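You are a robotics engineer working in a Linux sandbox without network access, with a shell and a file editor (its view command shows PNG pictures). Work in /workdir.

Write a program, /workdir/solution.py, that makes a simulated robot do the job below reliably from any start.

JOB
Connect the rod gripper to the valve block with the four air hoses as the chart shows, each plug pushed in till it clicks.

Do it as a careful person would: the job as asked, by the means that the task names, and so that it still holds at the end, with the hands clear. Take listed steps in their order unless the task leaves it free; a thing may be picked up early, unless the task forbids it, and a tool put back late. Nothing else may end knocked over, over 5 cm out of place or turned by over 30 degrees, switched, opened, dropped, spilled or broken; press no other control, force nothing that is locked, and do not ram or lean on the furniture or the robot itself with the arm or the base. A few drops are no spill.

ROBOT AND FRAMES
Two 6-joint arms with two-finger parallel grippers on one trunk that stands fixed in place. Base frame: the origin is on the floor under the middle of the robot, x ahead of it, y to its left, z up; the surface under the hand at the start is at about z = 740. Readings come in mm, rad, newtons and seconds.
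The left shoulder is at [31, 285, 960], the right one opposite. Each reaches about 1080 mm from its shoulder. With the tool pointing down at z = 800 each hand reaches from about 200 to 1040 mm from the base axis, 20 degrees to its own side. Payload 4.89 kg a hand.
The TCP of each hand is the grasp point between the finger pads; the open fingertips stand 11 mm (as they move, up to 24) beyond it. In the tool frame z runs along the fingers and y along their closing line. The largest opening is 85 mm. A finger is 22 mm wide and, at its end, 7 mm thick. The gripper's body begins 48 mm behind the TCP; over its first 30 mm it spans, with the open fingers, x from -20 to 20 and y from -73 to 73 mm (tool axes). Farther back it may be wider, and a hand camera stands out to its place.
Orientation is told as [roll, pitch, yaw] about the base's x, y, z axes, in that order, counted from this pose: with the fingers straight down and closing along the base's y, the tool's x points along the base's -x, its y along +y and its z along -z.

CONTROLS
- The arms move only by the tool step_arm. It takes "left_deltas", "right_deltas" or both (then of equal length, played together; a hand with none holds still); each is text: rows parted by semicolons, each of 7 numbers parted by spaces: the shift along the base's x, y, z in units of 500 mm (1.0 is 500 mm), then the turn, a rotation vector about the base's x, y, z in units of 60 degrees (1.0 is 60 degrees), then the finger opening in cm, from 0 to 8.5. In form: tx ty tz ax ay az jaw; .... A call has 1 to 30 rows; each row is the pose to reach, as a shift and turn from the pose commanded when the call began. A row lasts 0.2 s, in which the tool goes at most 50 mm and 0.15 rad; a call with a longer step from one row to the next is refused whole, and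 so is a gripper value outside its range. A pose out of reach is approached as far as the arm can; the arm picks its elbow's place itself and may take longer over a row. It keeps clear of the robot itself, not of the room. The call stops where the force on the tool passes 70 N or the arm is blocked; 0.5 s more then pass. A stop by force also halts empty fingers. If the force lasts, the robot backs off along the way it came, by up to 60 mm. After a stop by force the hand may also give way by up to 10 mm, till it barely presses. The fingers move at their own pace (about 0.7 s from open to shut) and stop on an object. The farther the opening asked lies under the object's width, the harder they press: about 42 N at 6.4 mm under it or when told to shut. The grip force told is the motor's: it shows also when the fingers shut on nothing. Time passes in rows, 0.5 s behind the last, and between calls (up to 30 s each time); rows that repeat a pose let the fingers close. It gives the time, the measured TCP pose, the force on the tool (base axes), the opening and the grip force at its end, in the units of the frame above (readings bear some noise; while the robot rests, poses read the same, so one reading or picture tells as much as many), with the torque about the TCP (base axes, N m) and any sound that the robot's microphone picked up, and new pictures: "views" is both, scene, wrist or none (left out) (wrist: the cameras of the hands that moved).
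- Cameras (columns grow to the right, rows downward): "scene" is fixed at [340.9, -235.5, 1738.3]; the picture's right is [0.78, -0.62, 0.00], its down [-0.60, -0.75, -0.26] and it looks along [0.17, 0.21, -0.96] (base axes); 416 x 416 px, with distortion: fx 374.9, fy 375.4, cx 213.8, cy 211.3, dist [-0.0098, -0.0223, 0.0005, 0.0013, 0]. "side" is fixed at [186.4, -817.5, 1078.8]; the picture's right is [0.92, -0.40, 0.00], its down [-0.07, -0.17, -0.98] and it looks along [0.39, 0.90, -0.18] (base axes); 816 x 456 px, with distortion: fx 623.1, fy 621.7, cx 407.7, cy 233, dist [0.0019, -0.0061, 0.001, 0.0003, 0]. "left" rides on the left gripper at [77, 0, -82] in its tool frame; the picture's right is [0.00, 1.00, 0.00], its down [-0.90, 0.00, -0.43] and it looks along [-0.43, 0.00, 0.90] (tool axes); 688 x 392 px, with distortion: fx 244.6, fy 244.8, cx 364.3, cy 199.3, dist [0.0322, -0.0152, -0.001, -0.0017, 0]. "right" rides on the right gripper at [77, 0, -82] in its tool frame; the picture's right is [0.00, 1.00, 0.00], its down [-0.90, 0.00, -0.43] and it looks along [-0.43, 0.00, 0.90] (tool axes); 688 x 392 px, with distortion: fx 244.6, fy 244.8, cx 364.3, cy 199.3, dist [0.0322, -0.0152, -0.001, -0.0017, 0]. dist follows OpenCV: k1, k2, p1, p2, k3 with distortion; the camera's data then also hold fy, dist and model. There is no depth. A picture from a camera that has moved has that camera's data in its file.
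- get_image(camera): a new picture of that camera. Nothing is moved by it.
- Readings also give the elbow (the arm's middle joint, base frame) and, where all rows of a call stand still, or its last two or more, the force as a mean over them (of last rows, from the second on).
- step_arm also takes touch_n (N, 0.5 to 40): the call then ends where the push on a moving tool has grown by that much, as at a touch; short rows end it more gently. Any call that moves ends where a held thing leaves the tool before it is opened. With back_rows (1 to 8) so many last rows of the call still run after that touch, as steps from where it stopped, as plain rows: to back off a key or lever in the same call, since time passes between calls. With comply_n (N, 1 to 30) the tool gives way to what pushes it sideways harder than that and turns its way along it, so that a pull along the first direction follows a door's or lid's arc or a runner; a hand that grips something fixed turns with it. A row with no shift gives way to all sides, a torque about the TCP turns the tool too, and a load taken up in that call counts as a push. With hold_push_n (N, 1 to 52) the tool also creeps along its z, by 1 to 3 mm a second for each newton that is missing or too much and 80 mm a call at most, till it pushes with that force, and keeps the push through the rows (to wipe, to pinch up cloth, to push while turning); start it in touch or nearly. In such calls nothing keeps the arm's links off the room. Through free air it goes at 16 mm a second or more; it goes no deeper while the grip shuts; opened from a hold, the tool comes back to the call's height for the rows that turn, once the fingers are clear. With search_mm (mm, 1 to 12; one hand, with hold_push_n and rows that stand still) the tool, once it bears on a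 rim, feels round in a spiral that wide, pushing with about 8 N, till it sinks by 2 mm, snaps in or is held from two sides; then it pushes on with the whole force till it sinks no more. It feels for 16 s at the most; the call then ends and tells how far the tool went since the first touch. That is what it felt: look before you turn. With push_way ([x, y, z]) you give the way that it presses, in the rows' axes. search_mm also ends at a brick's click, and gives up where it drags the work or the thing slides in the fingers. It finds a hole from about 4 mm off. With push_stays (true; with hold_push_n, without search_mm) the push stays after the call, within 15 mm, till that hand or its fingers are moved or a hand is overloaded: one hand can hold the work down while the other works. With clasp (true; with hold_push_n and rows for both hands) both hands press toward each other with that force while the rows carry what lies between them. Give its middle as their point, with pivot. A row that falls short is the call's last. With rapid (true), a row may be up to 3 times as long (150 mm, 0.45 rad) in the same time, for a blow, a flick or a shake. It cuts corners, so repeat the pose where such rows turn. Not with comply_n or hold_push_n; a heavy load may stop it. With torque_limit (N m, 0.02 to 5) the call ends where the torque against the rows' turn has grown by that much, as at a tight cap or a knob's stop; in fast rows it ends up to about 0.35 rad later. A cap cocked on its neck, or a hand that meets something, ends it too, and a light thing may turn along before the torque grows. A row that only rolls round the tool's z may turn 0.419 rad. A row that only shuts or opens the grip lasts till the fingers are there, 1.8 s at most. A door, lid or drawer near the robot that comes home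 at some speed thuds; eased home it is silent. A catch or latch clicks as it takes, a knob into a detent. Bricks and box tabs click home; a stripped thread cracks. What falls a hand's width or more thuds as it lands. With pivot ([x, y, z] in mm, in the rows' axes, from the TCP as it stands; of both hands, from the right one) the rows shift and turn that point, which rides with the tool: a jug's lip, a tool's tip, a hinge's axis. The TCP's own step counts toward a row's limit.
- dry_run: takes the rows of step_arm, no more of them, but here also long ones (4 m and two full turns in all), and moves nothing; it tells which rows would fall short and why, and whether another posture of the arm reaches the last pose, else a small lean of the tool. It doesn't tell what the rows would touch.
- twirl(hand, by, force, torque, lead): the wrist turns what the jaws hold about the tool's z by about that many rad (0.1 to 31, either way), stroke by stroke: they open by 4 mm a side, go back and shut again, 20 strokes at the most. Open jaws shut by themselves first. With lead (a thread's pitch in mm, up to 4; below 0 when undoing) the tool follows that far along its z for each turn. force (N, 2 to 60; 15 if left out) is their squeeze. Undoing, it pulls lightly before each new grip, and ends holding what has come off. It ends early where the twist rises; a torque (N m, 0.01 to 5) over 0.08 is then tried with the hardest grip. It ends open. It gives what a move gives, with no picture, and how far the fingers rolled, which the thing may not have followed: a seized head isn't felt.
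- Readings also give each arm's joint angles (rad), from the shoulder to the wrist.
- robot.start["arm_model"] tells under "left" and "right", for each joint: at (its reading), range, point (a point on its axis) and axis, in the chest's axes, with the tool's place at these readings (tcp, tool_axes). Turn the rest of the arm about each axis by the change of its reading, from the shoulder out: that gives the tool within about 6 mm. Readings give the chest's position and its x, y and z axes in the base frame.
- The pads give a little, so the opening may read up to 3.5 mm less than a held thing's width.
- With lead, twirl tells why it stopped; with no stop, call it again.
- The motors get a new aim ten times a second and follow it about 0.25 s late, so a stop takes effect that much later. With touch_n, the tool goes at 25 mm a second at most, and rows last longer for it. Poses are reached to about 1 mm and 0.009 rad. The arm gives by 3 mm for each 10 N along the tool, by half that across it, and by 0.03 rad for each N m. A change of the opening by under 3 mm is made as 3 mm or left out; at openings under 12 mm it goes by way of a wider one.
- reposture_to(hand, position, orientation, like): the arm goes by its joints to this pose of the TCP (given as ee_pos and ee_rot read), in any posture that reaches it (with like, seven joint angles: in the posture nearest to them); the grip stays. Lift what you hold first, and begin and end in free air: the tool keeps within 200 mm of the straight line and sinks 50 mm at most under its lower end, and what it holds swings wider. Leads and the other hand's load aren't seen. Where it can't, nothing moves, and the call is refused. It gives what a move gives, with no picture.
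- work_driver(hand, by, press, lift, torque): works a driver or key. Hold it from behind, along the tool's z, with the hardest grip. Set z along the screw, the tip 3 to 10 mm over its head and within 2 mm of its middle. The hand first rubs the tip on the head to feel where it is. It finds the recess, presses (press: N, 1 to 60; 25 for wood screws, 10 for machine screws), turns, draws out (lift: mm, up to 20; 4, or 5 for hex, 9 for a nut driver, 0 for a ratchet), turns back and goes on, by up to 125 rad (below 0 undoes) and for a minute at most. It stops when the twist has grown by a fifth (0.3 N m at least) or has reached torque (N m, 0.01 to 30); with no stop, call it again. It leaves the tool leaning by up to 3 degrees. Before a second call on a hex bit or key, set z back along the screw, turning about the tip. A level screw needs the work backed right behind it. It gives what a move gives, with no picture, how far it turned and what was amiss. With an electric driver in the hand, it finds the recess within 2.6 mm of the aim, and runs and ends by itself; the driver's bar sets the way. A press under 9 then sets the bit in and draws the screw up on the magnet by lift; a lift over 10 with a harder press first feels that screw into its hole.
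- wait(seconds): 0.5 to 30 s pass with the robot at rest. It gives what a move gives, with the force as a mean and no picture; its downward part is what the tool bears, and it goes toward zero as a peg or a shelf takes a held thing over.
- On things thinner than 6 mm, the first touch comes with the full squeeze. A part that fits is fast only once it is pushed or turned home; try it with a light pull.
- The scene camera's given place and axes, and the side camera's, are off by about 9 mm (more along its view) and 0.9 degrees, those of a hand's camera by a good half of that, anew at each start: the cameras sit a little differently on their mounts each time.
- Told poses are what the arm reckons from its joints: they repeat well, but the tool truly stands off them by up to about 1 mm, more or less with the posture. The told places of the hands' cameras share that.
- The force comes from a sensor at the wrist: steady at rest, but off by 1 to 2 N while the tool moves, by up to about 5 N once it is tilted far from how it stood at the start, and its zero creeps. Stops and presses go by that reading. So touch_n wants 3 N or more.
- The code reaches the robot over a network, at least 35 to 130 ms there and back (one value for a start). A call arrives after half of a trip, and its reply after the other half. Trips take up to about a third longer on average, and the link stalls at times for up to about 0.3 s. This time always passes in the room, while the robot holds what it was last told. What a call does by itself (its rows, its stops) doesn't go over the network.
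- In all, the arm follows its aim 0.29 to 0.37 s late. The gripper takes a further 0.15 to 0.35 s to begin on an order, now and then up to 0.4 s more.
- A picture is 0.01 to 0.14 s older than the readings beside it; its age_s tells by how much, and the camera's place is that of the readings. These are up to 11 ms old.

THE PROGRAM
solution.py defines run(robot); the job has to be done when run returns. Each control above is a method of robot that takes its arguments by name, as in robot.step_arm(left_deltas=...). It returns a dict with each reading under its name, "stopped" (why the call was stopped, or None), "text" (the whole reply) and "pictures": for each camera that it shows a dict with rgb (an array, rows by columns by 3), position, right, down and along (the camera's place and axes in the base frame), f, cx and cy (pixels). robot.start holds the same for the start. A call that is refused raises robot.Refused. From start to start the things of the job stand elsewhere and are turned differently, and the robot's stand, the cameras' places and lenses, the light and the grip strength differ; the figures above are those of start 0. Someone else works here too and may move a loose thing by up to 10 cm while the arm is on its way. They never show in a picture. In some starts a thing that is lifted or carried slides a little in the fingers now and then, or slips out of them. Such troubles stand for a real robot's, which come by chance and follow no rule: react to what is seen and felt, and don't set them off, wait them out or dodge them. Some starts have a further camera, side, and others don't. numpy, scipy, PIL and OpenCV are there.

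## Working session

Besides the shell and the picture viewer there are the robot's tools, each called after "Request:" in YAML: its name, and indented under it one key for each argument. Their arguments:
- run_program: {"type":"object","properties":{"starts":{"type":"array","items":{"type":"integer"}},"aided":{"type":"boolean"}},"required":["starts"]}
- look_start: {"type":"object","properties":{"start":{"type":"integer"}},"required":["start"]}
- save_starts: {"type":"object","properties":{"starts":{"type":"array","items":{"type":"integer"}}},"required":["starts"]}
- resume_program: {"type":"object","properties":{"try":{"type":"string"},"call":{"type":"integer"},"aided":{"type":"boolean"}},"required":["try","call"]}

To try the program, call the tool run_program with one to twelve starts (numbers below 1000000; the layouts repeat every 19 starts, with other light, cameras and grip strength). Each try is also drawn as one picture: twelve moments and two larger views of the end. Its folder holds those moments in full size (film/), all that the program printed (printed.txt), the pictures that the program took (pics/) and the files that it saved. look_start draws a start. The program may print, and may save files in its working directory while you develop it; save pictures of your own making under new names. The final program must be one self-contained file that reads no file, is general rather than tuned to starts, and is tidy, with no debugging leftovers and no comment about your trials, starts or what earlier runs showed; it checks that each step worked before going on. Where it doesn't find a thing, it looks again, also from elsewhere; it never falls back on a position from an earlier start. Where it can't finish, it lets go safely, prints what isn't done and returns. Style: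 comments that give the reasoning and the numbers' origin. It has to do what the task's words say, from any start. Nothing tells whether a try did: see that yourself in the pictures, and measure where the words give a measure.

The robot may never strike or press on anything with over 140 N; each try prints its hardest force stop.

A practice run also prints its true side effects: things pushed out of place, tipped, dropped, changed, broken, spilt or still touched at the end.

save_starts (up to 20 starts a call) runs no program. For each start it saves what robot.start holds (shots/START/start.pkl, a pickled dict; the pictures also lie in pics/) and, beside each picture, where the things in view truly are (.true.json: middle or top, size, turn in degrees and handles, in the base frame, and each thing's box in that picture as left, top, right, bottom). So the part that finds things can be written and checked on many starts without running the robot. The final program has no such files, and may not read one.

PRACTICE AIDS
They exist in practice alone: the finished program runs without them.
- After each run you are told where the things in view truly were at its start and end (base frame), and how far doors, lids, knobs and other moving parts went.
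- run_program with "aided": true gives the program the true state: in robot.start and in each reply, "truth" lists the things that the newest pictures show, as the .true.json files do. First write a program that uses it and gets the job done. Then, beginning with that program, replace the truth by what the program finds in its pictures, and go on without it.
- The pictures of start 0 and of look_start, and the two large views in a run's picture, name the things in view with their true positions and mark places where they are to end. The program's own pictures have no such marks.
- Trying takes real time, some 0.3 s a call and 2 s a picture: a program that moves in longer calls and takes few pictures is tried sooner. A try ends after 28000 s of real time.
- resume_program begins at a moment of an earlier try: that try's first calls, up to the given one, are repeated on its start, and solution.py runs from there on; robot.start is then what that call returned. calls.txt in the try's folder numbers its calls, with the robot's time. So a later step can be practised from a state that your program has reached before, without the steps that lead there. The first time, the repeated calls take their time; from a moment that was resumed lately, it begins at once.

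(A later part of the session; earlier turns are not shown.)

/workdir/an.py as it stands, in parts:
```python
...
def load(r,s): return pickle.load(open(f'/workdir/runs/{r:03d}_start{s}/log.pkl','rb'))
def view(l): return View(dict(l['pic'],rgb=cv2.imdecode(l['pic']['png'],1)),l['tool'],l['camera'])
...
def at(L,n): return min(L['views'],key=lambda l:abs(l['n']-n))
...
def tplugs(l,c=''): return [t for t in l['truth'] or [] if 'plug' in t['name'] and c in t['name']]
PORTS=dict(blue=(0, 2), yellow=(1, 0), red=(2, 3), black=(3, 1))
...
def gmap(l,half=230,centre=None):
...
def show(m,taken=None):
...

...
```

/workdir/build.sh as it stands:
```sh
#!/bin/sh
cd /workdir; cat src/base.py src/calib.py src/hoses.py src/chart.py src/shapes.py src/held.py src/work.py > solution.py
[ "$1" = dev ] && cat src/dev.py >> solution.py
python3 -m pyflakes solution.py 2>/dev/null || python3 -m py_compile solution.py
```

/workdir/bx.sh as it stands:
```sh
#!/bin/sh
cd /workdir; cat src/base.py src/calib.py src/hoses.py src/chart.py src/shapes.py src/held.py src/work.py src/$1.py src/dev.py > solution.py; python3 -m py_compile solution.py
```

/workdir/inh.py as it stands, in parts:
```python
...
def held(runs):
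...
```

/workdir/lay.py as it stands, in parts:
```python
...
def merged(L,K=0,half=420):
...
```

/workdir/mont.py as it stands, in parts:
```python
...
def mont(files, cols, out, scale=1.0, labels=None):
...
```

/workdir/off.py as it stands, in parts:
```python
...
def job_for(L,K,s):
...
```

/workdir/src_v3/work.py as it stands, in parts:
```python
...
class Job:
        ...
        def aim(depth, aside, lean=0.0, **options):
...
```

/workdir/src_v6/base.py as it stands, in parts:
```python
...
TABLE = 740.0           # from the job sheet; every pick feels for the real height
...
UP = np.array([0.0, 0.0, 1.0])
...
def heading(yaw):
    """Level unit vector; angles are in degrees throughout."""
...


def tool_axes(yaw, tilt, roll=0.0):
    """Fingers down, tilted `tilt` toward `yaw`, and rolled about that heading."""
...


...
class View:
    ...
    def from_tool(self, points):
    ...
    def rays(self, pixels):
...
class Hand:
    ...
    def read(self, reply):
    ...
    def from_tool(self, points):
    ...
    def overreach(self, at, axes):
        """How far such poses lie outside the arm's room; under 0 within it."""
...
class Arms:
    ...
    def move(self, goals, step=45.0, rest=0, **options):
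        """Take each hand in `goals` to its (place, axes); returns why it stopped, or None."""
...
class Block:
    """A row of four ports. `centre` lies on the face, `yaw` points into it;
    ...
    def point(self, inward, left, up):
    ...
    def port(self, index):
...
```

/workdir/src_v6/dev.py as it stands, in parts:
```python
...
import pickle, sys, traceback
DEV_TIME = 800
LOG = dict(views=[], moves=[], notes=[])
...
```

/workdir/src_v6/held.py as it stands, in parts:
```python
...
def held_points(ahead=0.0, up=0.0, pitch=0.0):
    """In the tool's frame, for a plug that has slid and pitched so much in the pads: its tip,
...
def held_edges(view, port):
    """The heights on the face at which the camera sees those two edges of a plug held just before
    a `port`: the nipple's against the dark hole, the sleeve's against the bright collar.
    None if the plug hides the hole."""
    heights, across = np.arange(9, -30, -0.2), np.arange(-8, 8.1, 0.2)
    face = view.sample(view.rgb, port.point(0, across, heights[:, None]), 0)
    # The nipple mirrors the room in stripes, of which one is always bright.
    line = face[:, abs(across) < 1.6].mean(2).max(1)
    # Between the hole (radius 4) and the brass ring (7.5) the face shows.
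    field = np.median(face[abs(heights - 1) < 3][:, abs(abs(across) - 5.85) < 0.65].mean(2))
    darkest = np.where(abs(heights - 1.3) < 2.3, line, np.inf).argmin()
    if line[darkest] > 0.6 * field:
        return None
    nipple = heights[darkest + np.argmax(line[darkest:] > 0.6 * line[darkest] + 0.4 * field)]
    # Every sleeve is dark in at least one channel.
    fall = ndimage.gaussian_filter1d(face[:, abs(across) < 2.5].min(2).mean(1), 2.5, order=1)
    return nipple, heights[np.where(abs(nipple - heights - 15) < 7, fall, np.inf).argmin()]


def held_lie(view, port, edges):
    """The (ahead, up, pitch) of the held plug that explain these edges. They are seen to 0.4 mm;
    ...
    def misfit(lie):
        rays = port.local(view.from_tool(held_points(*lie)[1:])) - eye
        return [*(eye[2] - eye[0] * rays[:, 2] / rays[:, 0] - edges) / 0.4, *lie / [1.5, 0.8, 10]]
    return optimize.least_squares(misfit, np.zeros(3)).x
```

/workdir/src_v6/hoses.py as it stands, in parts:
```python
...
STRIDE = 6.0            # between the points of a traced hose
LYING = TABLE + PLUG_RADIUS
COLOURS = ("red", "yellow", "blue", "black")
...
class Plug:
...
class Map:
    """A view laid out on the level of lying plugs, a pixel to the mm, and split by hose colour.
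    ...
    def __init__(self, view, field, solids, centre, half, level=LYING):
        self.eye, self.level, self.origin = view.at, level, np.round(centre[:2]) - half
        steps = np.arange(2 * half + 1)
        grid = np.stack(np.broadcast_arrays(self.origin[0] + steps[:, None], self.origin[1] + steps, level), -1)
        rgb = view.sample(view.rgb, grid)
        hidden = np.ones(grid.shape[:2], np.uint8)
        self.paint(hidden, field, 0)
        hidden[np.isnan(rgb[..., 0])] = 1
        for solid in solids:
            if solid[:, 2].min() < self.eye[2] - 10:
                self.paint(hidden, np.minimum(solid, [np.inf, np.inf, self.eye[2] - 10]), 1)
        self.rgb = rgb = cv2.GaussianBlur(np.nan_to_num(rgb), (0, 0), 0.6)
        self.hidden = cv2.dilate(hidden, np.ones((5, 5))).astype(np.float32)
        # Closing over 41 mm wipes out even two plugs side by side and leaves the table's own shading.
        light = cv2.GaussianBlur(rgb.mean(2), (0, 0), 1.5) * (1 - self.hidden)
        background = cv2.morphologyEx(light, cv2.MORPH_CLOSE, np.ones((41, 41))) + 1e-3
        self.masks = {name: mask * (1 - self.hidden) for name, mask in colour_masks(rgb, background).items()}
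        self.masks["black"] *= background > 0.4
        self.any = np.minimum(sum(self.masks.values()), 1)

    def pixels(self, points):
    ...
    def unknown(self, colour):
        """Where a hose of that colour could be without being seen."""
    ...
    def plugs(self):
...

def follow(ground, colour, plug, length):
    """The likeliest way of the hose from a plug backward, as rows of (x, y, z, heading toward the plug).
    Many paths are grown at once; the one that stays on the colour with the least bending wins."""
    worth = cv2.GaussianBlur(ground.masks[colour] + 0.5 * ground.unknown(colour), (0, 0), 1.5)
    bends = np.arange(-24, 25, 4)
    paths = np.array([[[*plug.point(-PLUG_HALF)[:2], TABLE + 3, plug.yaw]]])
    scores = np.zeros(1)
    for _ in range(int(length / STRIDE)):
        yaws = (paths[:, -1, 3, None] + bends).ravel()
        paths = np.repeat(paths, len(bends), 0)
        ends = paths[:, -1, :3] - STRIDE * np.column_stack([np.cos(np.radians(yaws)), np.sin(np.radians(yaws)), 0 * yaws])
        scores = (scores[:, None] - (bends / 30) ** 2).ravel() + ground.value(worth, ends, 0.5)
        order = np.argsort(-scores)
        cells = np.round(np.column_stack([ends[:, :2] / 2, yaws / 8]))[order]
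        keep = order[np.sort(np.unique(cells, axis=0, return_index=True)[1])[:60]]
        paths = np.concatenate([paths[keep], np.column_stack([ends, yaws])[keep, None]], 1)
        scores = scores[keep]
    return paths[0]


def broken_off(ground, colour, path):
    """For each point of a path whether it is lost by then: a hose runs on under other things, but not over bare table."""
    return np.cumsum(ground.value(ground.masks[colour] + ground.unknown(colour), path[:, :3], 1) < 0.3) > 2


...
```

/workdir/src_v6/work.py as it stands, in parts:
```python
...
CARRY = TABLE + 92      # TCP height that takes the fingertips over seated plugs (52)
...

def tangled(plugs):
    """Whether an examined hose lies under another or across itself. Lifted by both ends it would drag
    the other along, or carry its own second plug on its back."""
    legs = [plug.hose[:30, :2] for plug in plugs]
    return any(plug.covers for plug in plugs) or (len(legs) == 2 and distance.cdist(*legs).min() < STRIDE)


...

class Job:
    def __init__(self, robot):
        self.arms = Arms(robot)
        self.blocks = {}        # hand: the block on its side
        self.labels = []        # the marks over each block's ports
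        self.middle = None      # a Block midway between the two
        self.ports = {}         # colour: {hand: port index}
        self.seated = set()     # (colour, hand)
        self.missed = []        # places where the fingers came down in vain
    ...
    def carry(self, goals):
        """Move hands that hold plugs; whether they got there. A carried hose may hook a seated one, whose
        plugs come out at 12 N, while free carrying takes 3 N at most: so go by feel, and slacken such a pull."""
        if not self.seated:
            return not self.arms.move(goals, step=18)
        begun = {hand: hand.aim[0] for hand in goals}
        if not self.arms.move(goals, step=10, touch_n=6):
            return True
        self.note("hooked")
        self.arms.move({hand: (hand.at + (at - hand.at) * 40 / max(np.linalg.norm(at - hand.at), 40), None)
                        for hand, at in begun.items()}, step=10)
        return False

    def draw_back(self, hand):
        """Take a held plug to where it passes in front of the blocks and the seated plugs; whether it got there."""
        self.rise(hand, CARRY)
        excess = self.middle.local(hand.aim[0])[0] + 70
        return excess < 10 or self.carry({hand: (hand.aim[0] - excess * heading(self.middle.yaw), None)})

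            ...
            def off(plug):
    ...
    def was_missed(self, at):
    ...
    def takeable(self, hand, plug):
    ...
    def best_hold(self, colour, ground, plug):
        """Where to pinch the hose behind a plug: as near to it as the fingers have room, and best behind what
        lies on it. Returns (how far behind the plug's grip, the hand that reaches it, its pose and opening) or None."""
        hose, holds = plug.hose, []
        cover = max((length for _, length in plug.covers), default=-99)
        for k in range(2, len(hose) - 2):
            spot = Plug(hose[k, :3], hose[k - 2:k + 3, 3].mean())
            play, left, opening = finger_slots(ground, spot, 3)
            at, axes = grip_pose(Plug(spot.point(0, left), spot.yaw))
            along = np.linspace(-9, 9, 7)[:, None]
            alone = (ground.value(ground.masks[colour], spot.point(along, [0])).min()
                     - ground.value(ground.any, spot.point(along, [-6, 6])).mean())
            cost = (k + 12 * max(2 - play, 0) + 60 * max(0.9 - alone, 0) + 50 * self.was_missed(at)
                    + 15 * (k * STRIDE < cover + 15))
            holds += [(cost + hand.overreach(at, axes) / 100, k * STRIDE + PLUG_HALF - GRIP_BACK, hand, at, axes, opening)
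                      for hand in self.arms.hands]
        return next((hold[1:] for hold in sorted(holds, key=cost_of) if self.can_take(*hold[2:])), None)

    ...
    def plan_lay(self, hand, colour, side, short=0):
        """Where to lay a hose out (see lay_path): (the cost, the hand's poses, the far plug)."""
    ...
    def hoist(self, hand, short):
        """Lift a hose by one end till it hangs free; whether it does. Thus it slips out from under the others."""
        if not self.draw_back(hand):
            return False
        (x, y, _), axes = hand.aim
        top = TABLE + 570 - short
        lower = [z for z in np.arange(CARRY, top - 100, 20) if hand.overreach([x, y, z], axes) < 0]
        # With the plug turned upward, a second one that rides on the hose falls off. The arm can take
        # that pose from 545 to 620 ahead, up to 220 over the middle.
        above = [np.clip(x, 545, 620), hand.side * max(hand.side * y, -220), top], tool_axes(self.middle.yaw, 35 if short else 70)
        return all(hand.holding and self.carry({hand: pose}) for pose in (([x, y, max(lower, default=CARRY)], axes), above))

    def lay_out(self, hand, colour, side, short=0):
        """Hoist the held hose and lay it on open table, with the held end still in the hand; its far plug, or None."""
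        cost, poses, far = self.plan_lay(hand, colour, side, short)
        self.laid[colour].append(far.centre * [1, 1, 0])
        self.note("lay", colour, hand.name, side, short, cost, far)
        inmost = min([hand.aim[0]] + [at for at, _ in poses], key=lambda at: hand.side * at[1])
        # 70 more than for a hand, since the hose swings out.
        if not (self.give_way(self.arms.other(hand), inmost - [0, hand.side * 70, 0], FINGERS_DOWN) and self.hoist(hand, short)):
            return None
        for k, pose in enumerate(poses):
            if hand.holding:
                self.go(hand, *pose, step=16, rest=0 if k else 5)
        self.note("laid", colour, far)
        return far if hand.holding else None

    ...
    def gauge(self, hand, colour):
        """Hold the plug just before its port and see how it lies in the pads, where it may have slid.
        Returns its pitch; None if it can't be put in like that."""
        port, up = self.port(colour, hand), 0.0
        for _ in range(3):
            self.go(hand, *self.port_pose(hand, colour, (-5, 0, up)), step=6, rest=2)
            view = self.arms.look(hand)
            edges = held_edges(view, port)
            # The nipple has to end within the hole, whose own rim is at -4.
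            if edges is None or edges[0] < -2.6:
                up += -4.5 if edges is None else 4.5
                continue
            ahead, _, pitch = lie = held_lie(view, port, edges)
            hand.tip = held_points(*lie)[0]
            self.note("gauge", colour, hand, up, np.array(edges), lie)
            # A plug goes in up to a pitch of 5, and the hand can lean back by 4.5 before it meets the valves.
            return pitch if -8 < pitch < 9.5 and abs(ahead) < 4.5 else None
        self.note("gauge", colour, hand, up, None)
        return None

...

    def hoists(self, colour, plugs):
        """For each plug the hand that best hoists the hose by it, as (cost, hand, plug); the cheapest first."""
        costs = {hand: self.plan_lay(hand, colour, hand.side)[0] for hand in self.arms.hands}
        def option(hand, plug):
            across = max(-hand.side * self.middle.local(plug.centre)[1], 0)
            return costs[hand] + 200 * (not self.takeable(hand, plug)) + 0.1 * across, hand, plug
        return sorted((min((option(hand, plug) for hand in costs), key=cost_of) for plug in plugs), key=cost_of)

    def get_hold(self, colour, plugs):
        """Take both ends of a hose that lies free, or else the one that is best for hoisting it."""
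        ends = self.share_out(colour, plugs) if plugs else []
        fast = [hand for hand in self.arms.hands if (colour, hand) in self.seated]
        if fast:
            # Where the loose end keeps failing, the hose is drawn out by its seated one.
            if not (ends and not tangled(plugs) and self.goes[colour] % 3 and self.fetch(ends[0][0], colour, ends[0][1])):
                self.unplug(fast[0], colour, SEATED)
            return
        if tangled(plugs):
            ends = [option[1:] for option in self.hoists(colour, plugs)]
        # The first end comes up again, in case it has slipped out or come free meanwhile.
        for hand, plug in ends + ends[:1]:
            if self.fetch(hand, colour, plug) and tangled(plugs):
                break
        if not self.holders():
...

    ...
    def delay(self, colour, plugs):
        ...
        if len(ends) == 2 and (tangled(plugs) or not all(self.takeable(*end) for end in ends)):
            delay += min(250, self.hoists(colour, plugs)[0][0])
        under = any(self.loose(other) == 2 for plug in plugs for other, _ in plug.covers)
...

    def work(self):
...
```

View /workdir/v/a.png

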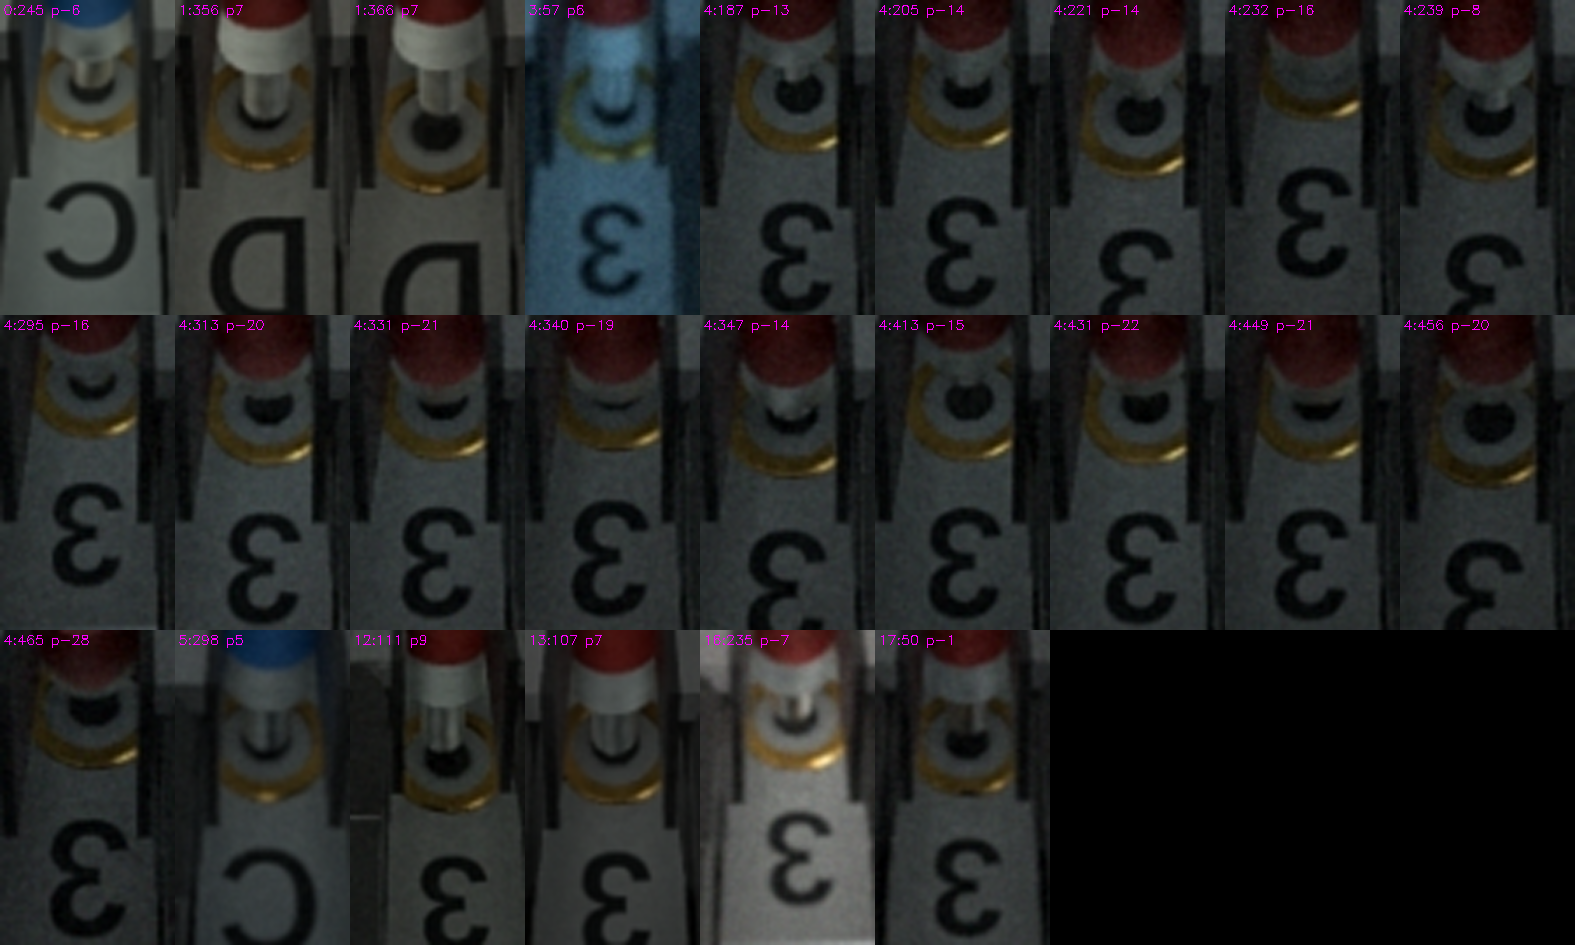

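```bash
cd /workdir && python3 - <<'EOF'
s=open('src/held.py').read()
s=s.replace("abs(nipple - heights - 15) < 7","abs(nipple - heights - 12) < 10")
s=s.replace('''        return [*(eye[2] - eye[0] * rays[:, 2] / rays[:, 0] - edges) / 0.4, *lie / [1.5, 0.8, 10]]
''','''        # A plug that lay nose down rested on its collar, which raised its sleeve by 0.3 for each degree.
        unlikely = (lie + [0, 0.3 * min(lie[2], 0), 0]) / [1.5, 0.8, 10]
        return [*(eye[2] - eye[0] * rays[:, 2] / rays[:, 0] - edges) / 0.4, *unlikely]
''')
open('src/held.py','w').write(s)
EOF
cat > q5.py <<'EOF'
exec(open('/workdir/an.py').read())
rows=[]
for d in sorted(glob.glob('runs/022_start*')+glob.glob('runs/01[78]_start*')):
    L=pickle.load(open(d+'/log.pkl','rb'))
    for x in L['notes']:
        w=x.split()
        if len(w)>2 and w[2]=='gauge' and 'pitch' in w:
            l=at(L,int(w[0])); v=view(l); right=w[4]=='right'; b=Block(*l['blocks'][right]); port=Block(b.port(PORTS[w[3]][right]),b.yaw)
            e=held_edges(v,port)
            if e is None: continue
            lie=held_lie(v,port,e); tip=v.from_tool(held_points(*lie)[0])
            t=min(tplugs(l),key=lambda t:np.linalg.norm(tip-[21,0,0]-t['centre'])); p=t['tilt']-90
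            dd=t['centre']+21*np.array([np.cos(np.radians(p)),0,np.sin(np.radians(p))])-tip
            rows.append((p,lie[2],dd[0],dd[2],lie[0],e[0]-e[1]))
            if p<-4 or abs(p-lie[2])>3.5 or abs(dd[2])>2.2: print(d[5:],w[0],np.array(rows[-1]))
R=np.array(rows); k=abs(R[:,0])<5; print(len(R),'small: pitch err',(R[k,1]-R[k,0]).mean(),(R[k,1]-R[k,0]).std(),'tip',R[k,2:4].mean(0),R[k,2:4].std(0))
EOF
python3 q5.py
```

```text
017_start0 353 [-5.  -4.3 -0.3 -0.1 -0.1 14. ]
017_start16 230 [-5.  -5.5  0.3  0.1 -0.5 13. ]
017_start17 140 [-11.   -9.6  -1.1   0.2   0.5  10.6]
017_start5 212 [-14.  -13.2  -2.2  -0.4  -1.7   8. ]
017_start5 231 [-5.  -3.5  0.7 -1.7  1.3 12. ]
018_start12 332 [-10.  -11.4   0.4   0.8  -0.9  10.8]
018_start12 351 [-11.  -12.6   2.8  -0.4   5.2   8.2]
018_start12 369 [-11.  -12.2   2.2  -0.7   3.7   8.8]
018_start12 381 [-17.  -16.8   2.2  -1.5   0.2   7.8]
018_start12 391 [-18.  -18.2   2.4  -1.4  -0.3   7. ]
018_start33 174 [ 0.   3.6  0.4 -2.7 -0.2 16.6]
018_start33 201 [ 0.   4.6  1.  -2.8  0.1 16. ]
018_start33 295 [-5.  -4.8 -0.2 -0.5 -0.7 12.6]
018_start37 321 [ 5.   4.5  1.4 -2.2 -1.2 18. ]
022_start0 245 [-6.  -6.1 -0.8 -0.3 -0.9 13.2]
022_start16 235 [-7.  -6.8  0.5 -0.1 -0.6 12.4]
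022_start4 187 [-13.  -11.4  -0.7   0.2  -0.8   8.6]
022_start4 205 [-14.  -13.6   1.4  -0.7   0.5   7. ]
022_start4 221 [-14.  -14.2   2.1  -2.    2.6   6. ]
022_start4 239 [-8.  -7.2 -1.9  0.7  2.7  9.2]
022_start4 295 [-16.  -15.3  -0.6   0.3  -1.5   6.8]
022_start4 313 [-20.  -19.1  -0.8   0.5   1.5   3.8]
022_start4 331 [-21.  -18.6   0.1  -1.    2.2   3.8]
022_start4 340 [-19.  -18.7  -0.3   0.8   2.1   3.6]
022_start4 347 [-14.  -13.6  -1.9   1.5   3.2   5.8]
022_start4 413 [-15.  -14.6  -0.7   0.6  -1.7   7.2]
022_start4 431 [-22.  -19.2   0.2  -1.3   1.3   3.8]
022_start4 449 [-21.  -19.3   1.   -0.5   2.4   3.4]
022_start4 456 [-20.  -18.4  -0.9   0.8   2.2   3.8]
022_start4 465 [-28.    0.    1.3  -3.9  -5.8  16. ]
306 small: pitch err -0.20584661445920235 0.8133380198458954 tip [ 0.5 -0.4] [0.6 0.6]
```

```bash
cd /workdir && cat > q6.py <<'EOF'
exec(open('/workdir/off.py').read().split("if __name__=='__main__':\n  ims")[0])
from multiprocessing import Pool
def one(a):
    r,s,K=a; L=load(r,s); ls=[v for v in L['views'] if 'overview' in v['who']][2*K:2*K+2]; out=[]
    for l in ls:
        g=gmap(l,420,l['tool'][0])
        for c in COLOURS:
            ps=[p for p in g.plugs[c] if p.score>0.7][:2]
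            if len(ps)<2: continue
            legs=[follow(g,c,p,180)[:,:2] for p in ps]
            if distance.cdist(*legs).min()<7:
                out.append((r,s,K,c,g.masks[c].astype(np.float16),g.unknown(c).astype(np.float16),g.eye,g.origin,ps,show(g)))
    return out
if __name__=='__main__':
    jobs=[]
    for d in sorted(glob.glob('runs/022_start*')+glob.glob('runs/01[78]_start*')):
        r,s=int(d[5:8]),int(d.split('start')[1]); L=load(r,s)
        jobs+=[(r,s,K) for K in range(min(5,sum('overview' in v['who'] for v in L['views'])//2))]
    with Pool(os.cpu_count()) as P: res=sum(P.map(one,jobs),[])
    pickle.dump(res,open('cross.pkl','wb')); print(len(jobs),len(res))
EOF
nproc; time python3 q6.py
```

```text
2
176 69
real	2m55.587s
user	5m34.385s
sys	0m5.557s
```

```bash
cd /workdir && cat > q7.py <<'EOF'
exec(open('/workdir/an.py').read())
res=pickle.load(open('cross.pkl','rb'))
src=open('src/hoses.py').read(); src=src[src.index('def follow'):src.index('def broken_off')]
def mk(r):
    g=Map.__new__(Map); g.eye,g.origin,g.level=r[6],r[7],LYING; g.masks={r[3]:r[4].astype(np.float32)}; u=r[5].astype(np.float32); g.unknown=lambda c:u; return g
def variant(cap,bend):
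    ns=dict(globals()); exec(src.replace("(0, 0), 1.5)",f"(0, 0), 1.5).clip(0,{cap})").replace("(bends / 30)",f"(bends / {bend})"),ns); return ns['follow']
if __name__=='__main__':
  for cap,bend in ((9,30),(0.8,30),(0.7,30),(0.6,30),(9,20),(0.8,20),(0.7,20),(0.7,24)):
    f=variant(cap,bend); merged=0; lost=0
    for r in res:
        g=mk(r); legs=[f(g,r[3],p,200) for p in r[8]]
        merged+=(distance.cdist(legs[0][:,:2],legs[1][:,:2]).min(1)<4).sum()>7
        lost+=sum(broken_off(g,r[3],l)[-1] for l in legs)
    print(cap,bend,merged,lost)
EOF
python3 q7.py
```

```text
9 30 30 0
0.8 30 28 0
0.7 30 26 0
0.6 30 20 0
9 20 23 0
0.8 20 21 0
0.7 20 21 0
0.7 24 21 0
```

```bash
cd /workdir && cat > q8.py <<'EOF'
exec(open('q7.py').read().split("if __name__=='__main__':\n  for")[0])
f=variant(0.7,22); ims=[];labs=[]
for r in res:
    g=mk(r); legs=[f(g,r[3],p,200) for p in r[8]]
    if (distance.cdist(legs[0][:,:2],legs[1][:,:2]).min(1)<4).sum()>7:
        im=r[9].copy(); N=len(im)-1
        for k,l in enumerate(legs):
            for p in g.pixels(l[:,:3]): cv2.circle(im,(int(N-p[0]),int(N-p[1])),1,[(255,0,255),(0,255,0)][k],-1)
        c=(N-g.pixels(np.vstack(legs)[:,:3]).mean(0)).astype(int); im=cv2.copyMakeBorder(im,130,130,130,130,0)
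        ims.append(im[c[1]-20:c[1]+270,c[0]+20:c[0]+240].copy()); labs.append(f'{r[:4]}')
mont(ims,7,'v/a.png',1,labs)
EOF
python3 q8.py && echo ok
```

```text
ok
```

View /workdir/v/a.png

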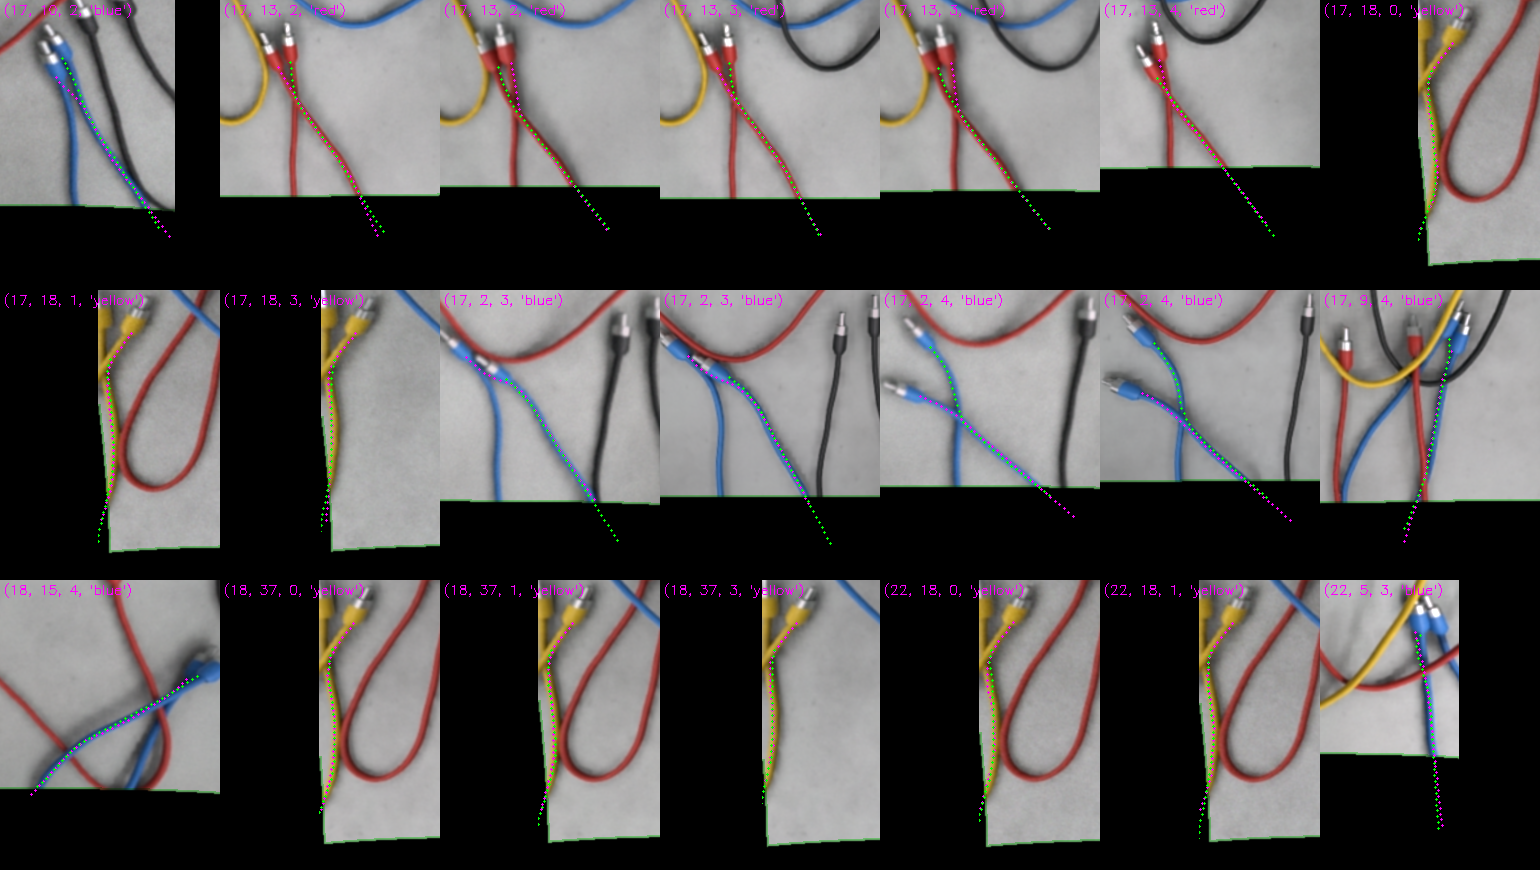

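```bash
cd /workdir && python3 - <<'EOF'
s=open('src/work.py').read()
def rep(a,b):
    global s
    assert s.count(a)==1,(s.count(a),a); s=s.replace(a,b)
def between(a,b,new):
    global s
    i=s.index(a); j=s.index(b,i); s=s[:i]+new+s[j:]
between('def tangled(plugs):','class Job','''def legs_meet(plugs):
    return len(plugs) == 2 and distance.cdist(*(plug.hose[:30, :2] for plug in plugs)).min() < STRIDE


def tangled(plugs):
    """Whether an examined hose lies under another or across itself. Lifted by both ends it would drag
    the other along, or carry its own second plug on its back."""
    return any(plug.covers for plug in plugs) or legs_meet(plugs)


def leftmost(plugs):
    """Of a hose's two examined plugs the one whose leg lies on the left; 170 behind them the legs run side by side.
    Where the legs meet, a trace may have changed over, so the plugs' own axes tell."""
    k = min(len(plugs[0].hose) - 1, len(plugs[1].hose) - 1, int(170 / STRIDE))
    one, two = (np.append(plug.point(-170), plug.yaw) if legs_meet(plugs) else plug.hose[k] for plug in plugs)
    return plugs[int(np.cross(heading(one[3]) + heading(two[3]), one[:3] - two[:3])[2] < 0)]


def lay_path(yaw, side, short):
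    """The hand's poses that lay a hanging hose down as an open U, with its far plug at the origin; and that plug.
    A hose keeps its bend, so the leg that was its left (`side` 1) or right one has to be that again.
    It is held `short` behind its plug's grip."""
    # As (ahead, outward, height, tilt): the hose hangs 475 long and 70 behind the hand. Its far plug
    # touches down, is tipped over by a pull back, and stays within 15 mm while the hand opens the U.
    steps = np.array([(90, 24, 555, 35), (90, 24, 470, 35), (-36, 52, 350, 20), (-50, 104, 180, 7), (59, 201, 92, 7)], float)
    if short:
        steps[:, 1:3] *= 1 - short / 520
        steps[3:, 0] -= [short / 2, short]
        # The shorter length hangs less straight.
        steps[:, :2] -= [40, 35]
    frame = Plug([0, 0, TABLE], yaw)
    return ([(frame.point(ahead, side * outward) + height * UP, tool_axes(yaw, tilt))
             for ahead, outward, height, tilt in steps], Plug([0, 0, LYING], yaw - side * 42))


''')
rep('''        if not self.arms.move(goals, step=10, touch_n=6):
''','''        # Tilting the hand shifts the sensor's zero, by up to 7 N for each radian.
        tilting = max(np.linalg.norm((axes - hand.aim[1])[:, 2]) for hand, (_, axes) in goals.items())
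        if not self.arms.move(goals, step=10, touch_n=6 + 7 * tilting):
''')
rep("excess * heading(self.middle.yaw), None)})","excess * heading(self.middle.yaw), hand.aim[1])})")
between('    def hoists(self','    def get_hold','''    def hoisting(self, colour, hand, plug):
        """How much trouble it promises to hoist a hose by this end."""
        return self.plan_lay(hand, colour, hand.side)[0] + 200 * (not self.takeable(hand, plug))

''')
rep("ends = [option[1:] for option in self.hoists(colour, plugs)]","ends.sort(key=lambda end: self.hoisting(colour, *end))")
rep("min(250, self.hoists(colour, plugs)[0][0])","min(250, *(self.hoisting(colour, *end) for end in ends))")
between("        lower = [z for z in","    def lay_out",'''        # The plug turns upward as it rises, which spares the hose a kink and throws off a second plug that rides
        # on it. The arm can take the top pose from 545 to 620 ahead, up to 220 over the middle.
        lifts = [([x, y, CARRY + up], axes @ Rotation.from_euler("y", -up / 10, degrees=True).as_matrix())
                 for up in np.arange(0, top - 190 - CARRY, 20)]
        lift = [pose for pose in lifts if hand.overreach(*pose) < 0][-1:]
        above = [np.clip(x, 545, 620), hand.side * max(hand.side * y, -220), top], tool_axes(self.middle.yaw, 35 if short else 70)
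        return all(hand.holding and self.carry({hand: pose}) for pose in lift + [above])

''')
rep('''        """Where to pinch the hose behind a plug: as near to it as the fingers have room, and best behind what
        lies on it. Returns (how far behind the plug's grip, the hand that reaches it, its pose and opening) or None."""
''','''        """Where to pinch the hose behind a plug: where the fingers have room, and best behind what lies on it.
        The pinch leaves a kink, which would tilt a plug within 70 of it; much farther back the ends hang together.
        Returns (how far behind the plug's grip, the hand that reaches it, its pose and opening) or None."""
''')
rep('''            cost = (k + 12 * max(2 - play, 0) + 60 * max(0.9 - alone, 0) + 50 * self.was_missed(at)
                    + 15 * (k * STRIDE < cover + 15))
''','''            cost = (max(k - 13, 2 * (13 - k)) + 12 * max(2 - play, 0) + 60 * max(0.9 - alone, 0)
                    + 50 * self.was_missed(at) + 6 * (k * STRIDE < cover + 15))
''')
rep('''            # A plug goes in up to a pitch of 5, and the hand can lean back by 4.5 before it meets the valves.
            return pitch if -8 < pitch < 9.5 and abs(ahead) < 4.5 else None
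''','''            # A plug goes in up to a pitch of 5. The hand can lean back by 4.5 before it meets
            # the valves, and forward by 20 before the pads meet the block.
            return pitch if -22 < pitch < 9.5 and abs(ahead) < 4.5 else None
''')
open('src/work.py','w').write(s)
EOF
cat > q9.py <<'EOF'
exec(open('/workdir/off.py').read().split("if __name__=='__main__':\n  ims")[0])
ims=[];labs=[]
for r,s,K in [(22,3,0),(22,13,0),(22,13,1),(22,17,0),(22,17,1),(22,18,0),(22,18,2),(22,18,3),(22,4,0),(22,0,0),(22,16,0),(22,15,0),(17,2,3),(17,2,4),(17,10,2),(22,5,3)]:
    L=load(r,s); J,found=job_for(L,K,s)
    im,M=merged(L,K); im=np.ascontiguousarray(im); q=M.point(-160,0,0)
    px=lambda p:(int(420-(p[1]-q[1])),int(190-(p[0]-q[0])))
    for c,ps in found.items():
        if len(ps)==2: cv2.circle(im,px(leftmost(ps).centre),10,(255,0,255) if tangled(ps) else (0,255,0),2)
    ims.append(im[:400]);labs.append(f'{s} {K}')
mont(ims,4,'v/a.png',0.47,labs)
EOF
python3 q9.py && ./build.sh dev && echo ok
```

```text
ok
```

View /workdir/v/a.png

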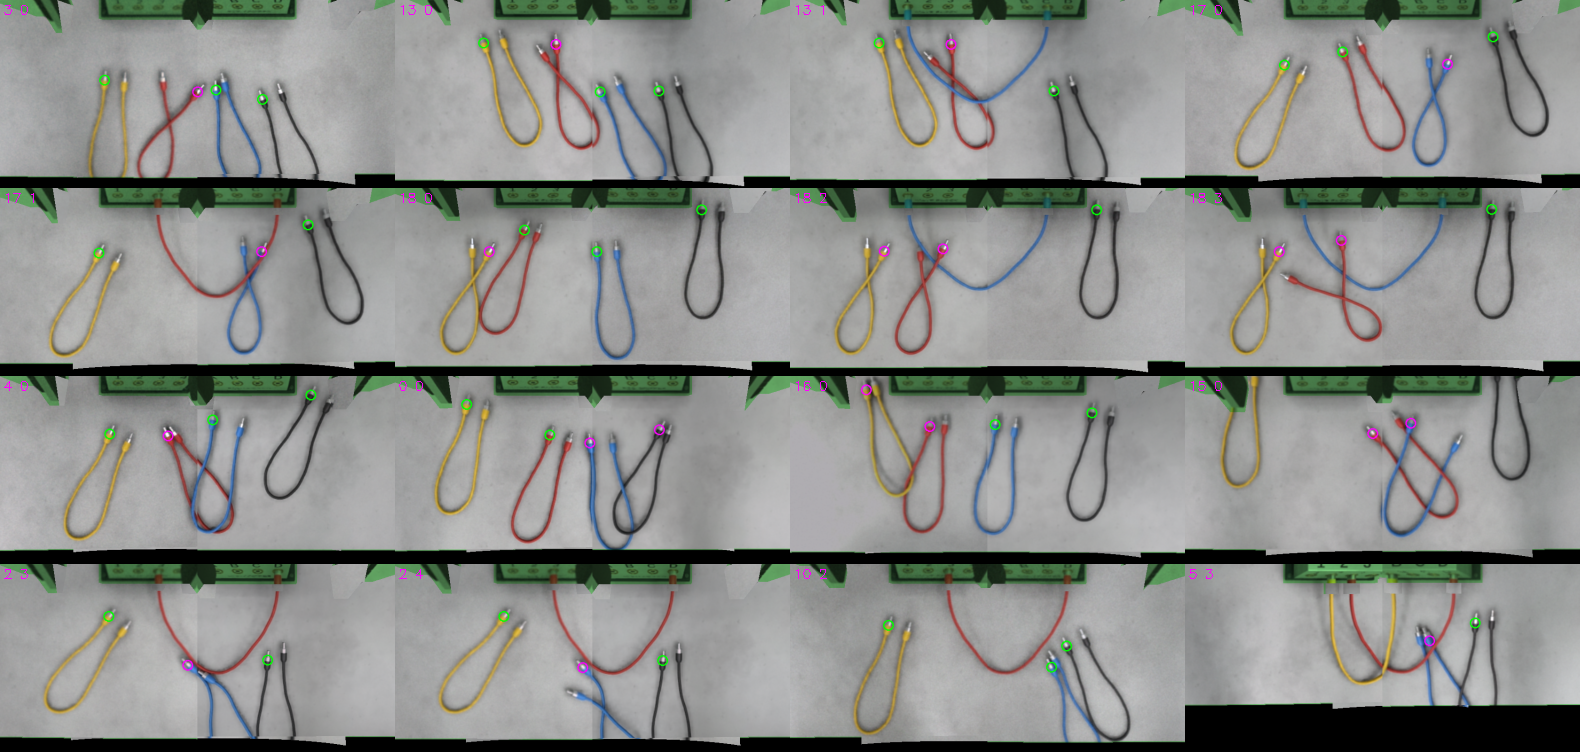

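```bash
cd /workdir && sed -i 's/^DEV_TIME = 800/DEV_TIME = 1000/' src/dev.py && ./build.sh dev
```

```text
(no output)
```

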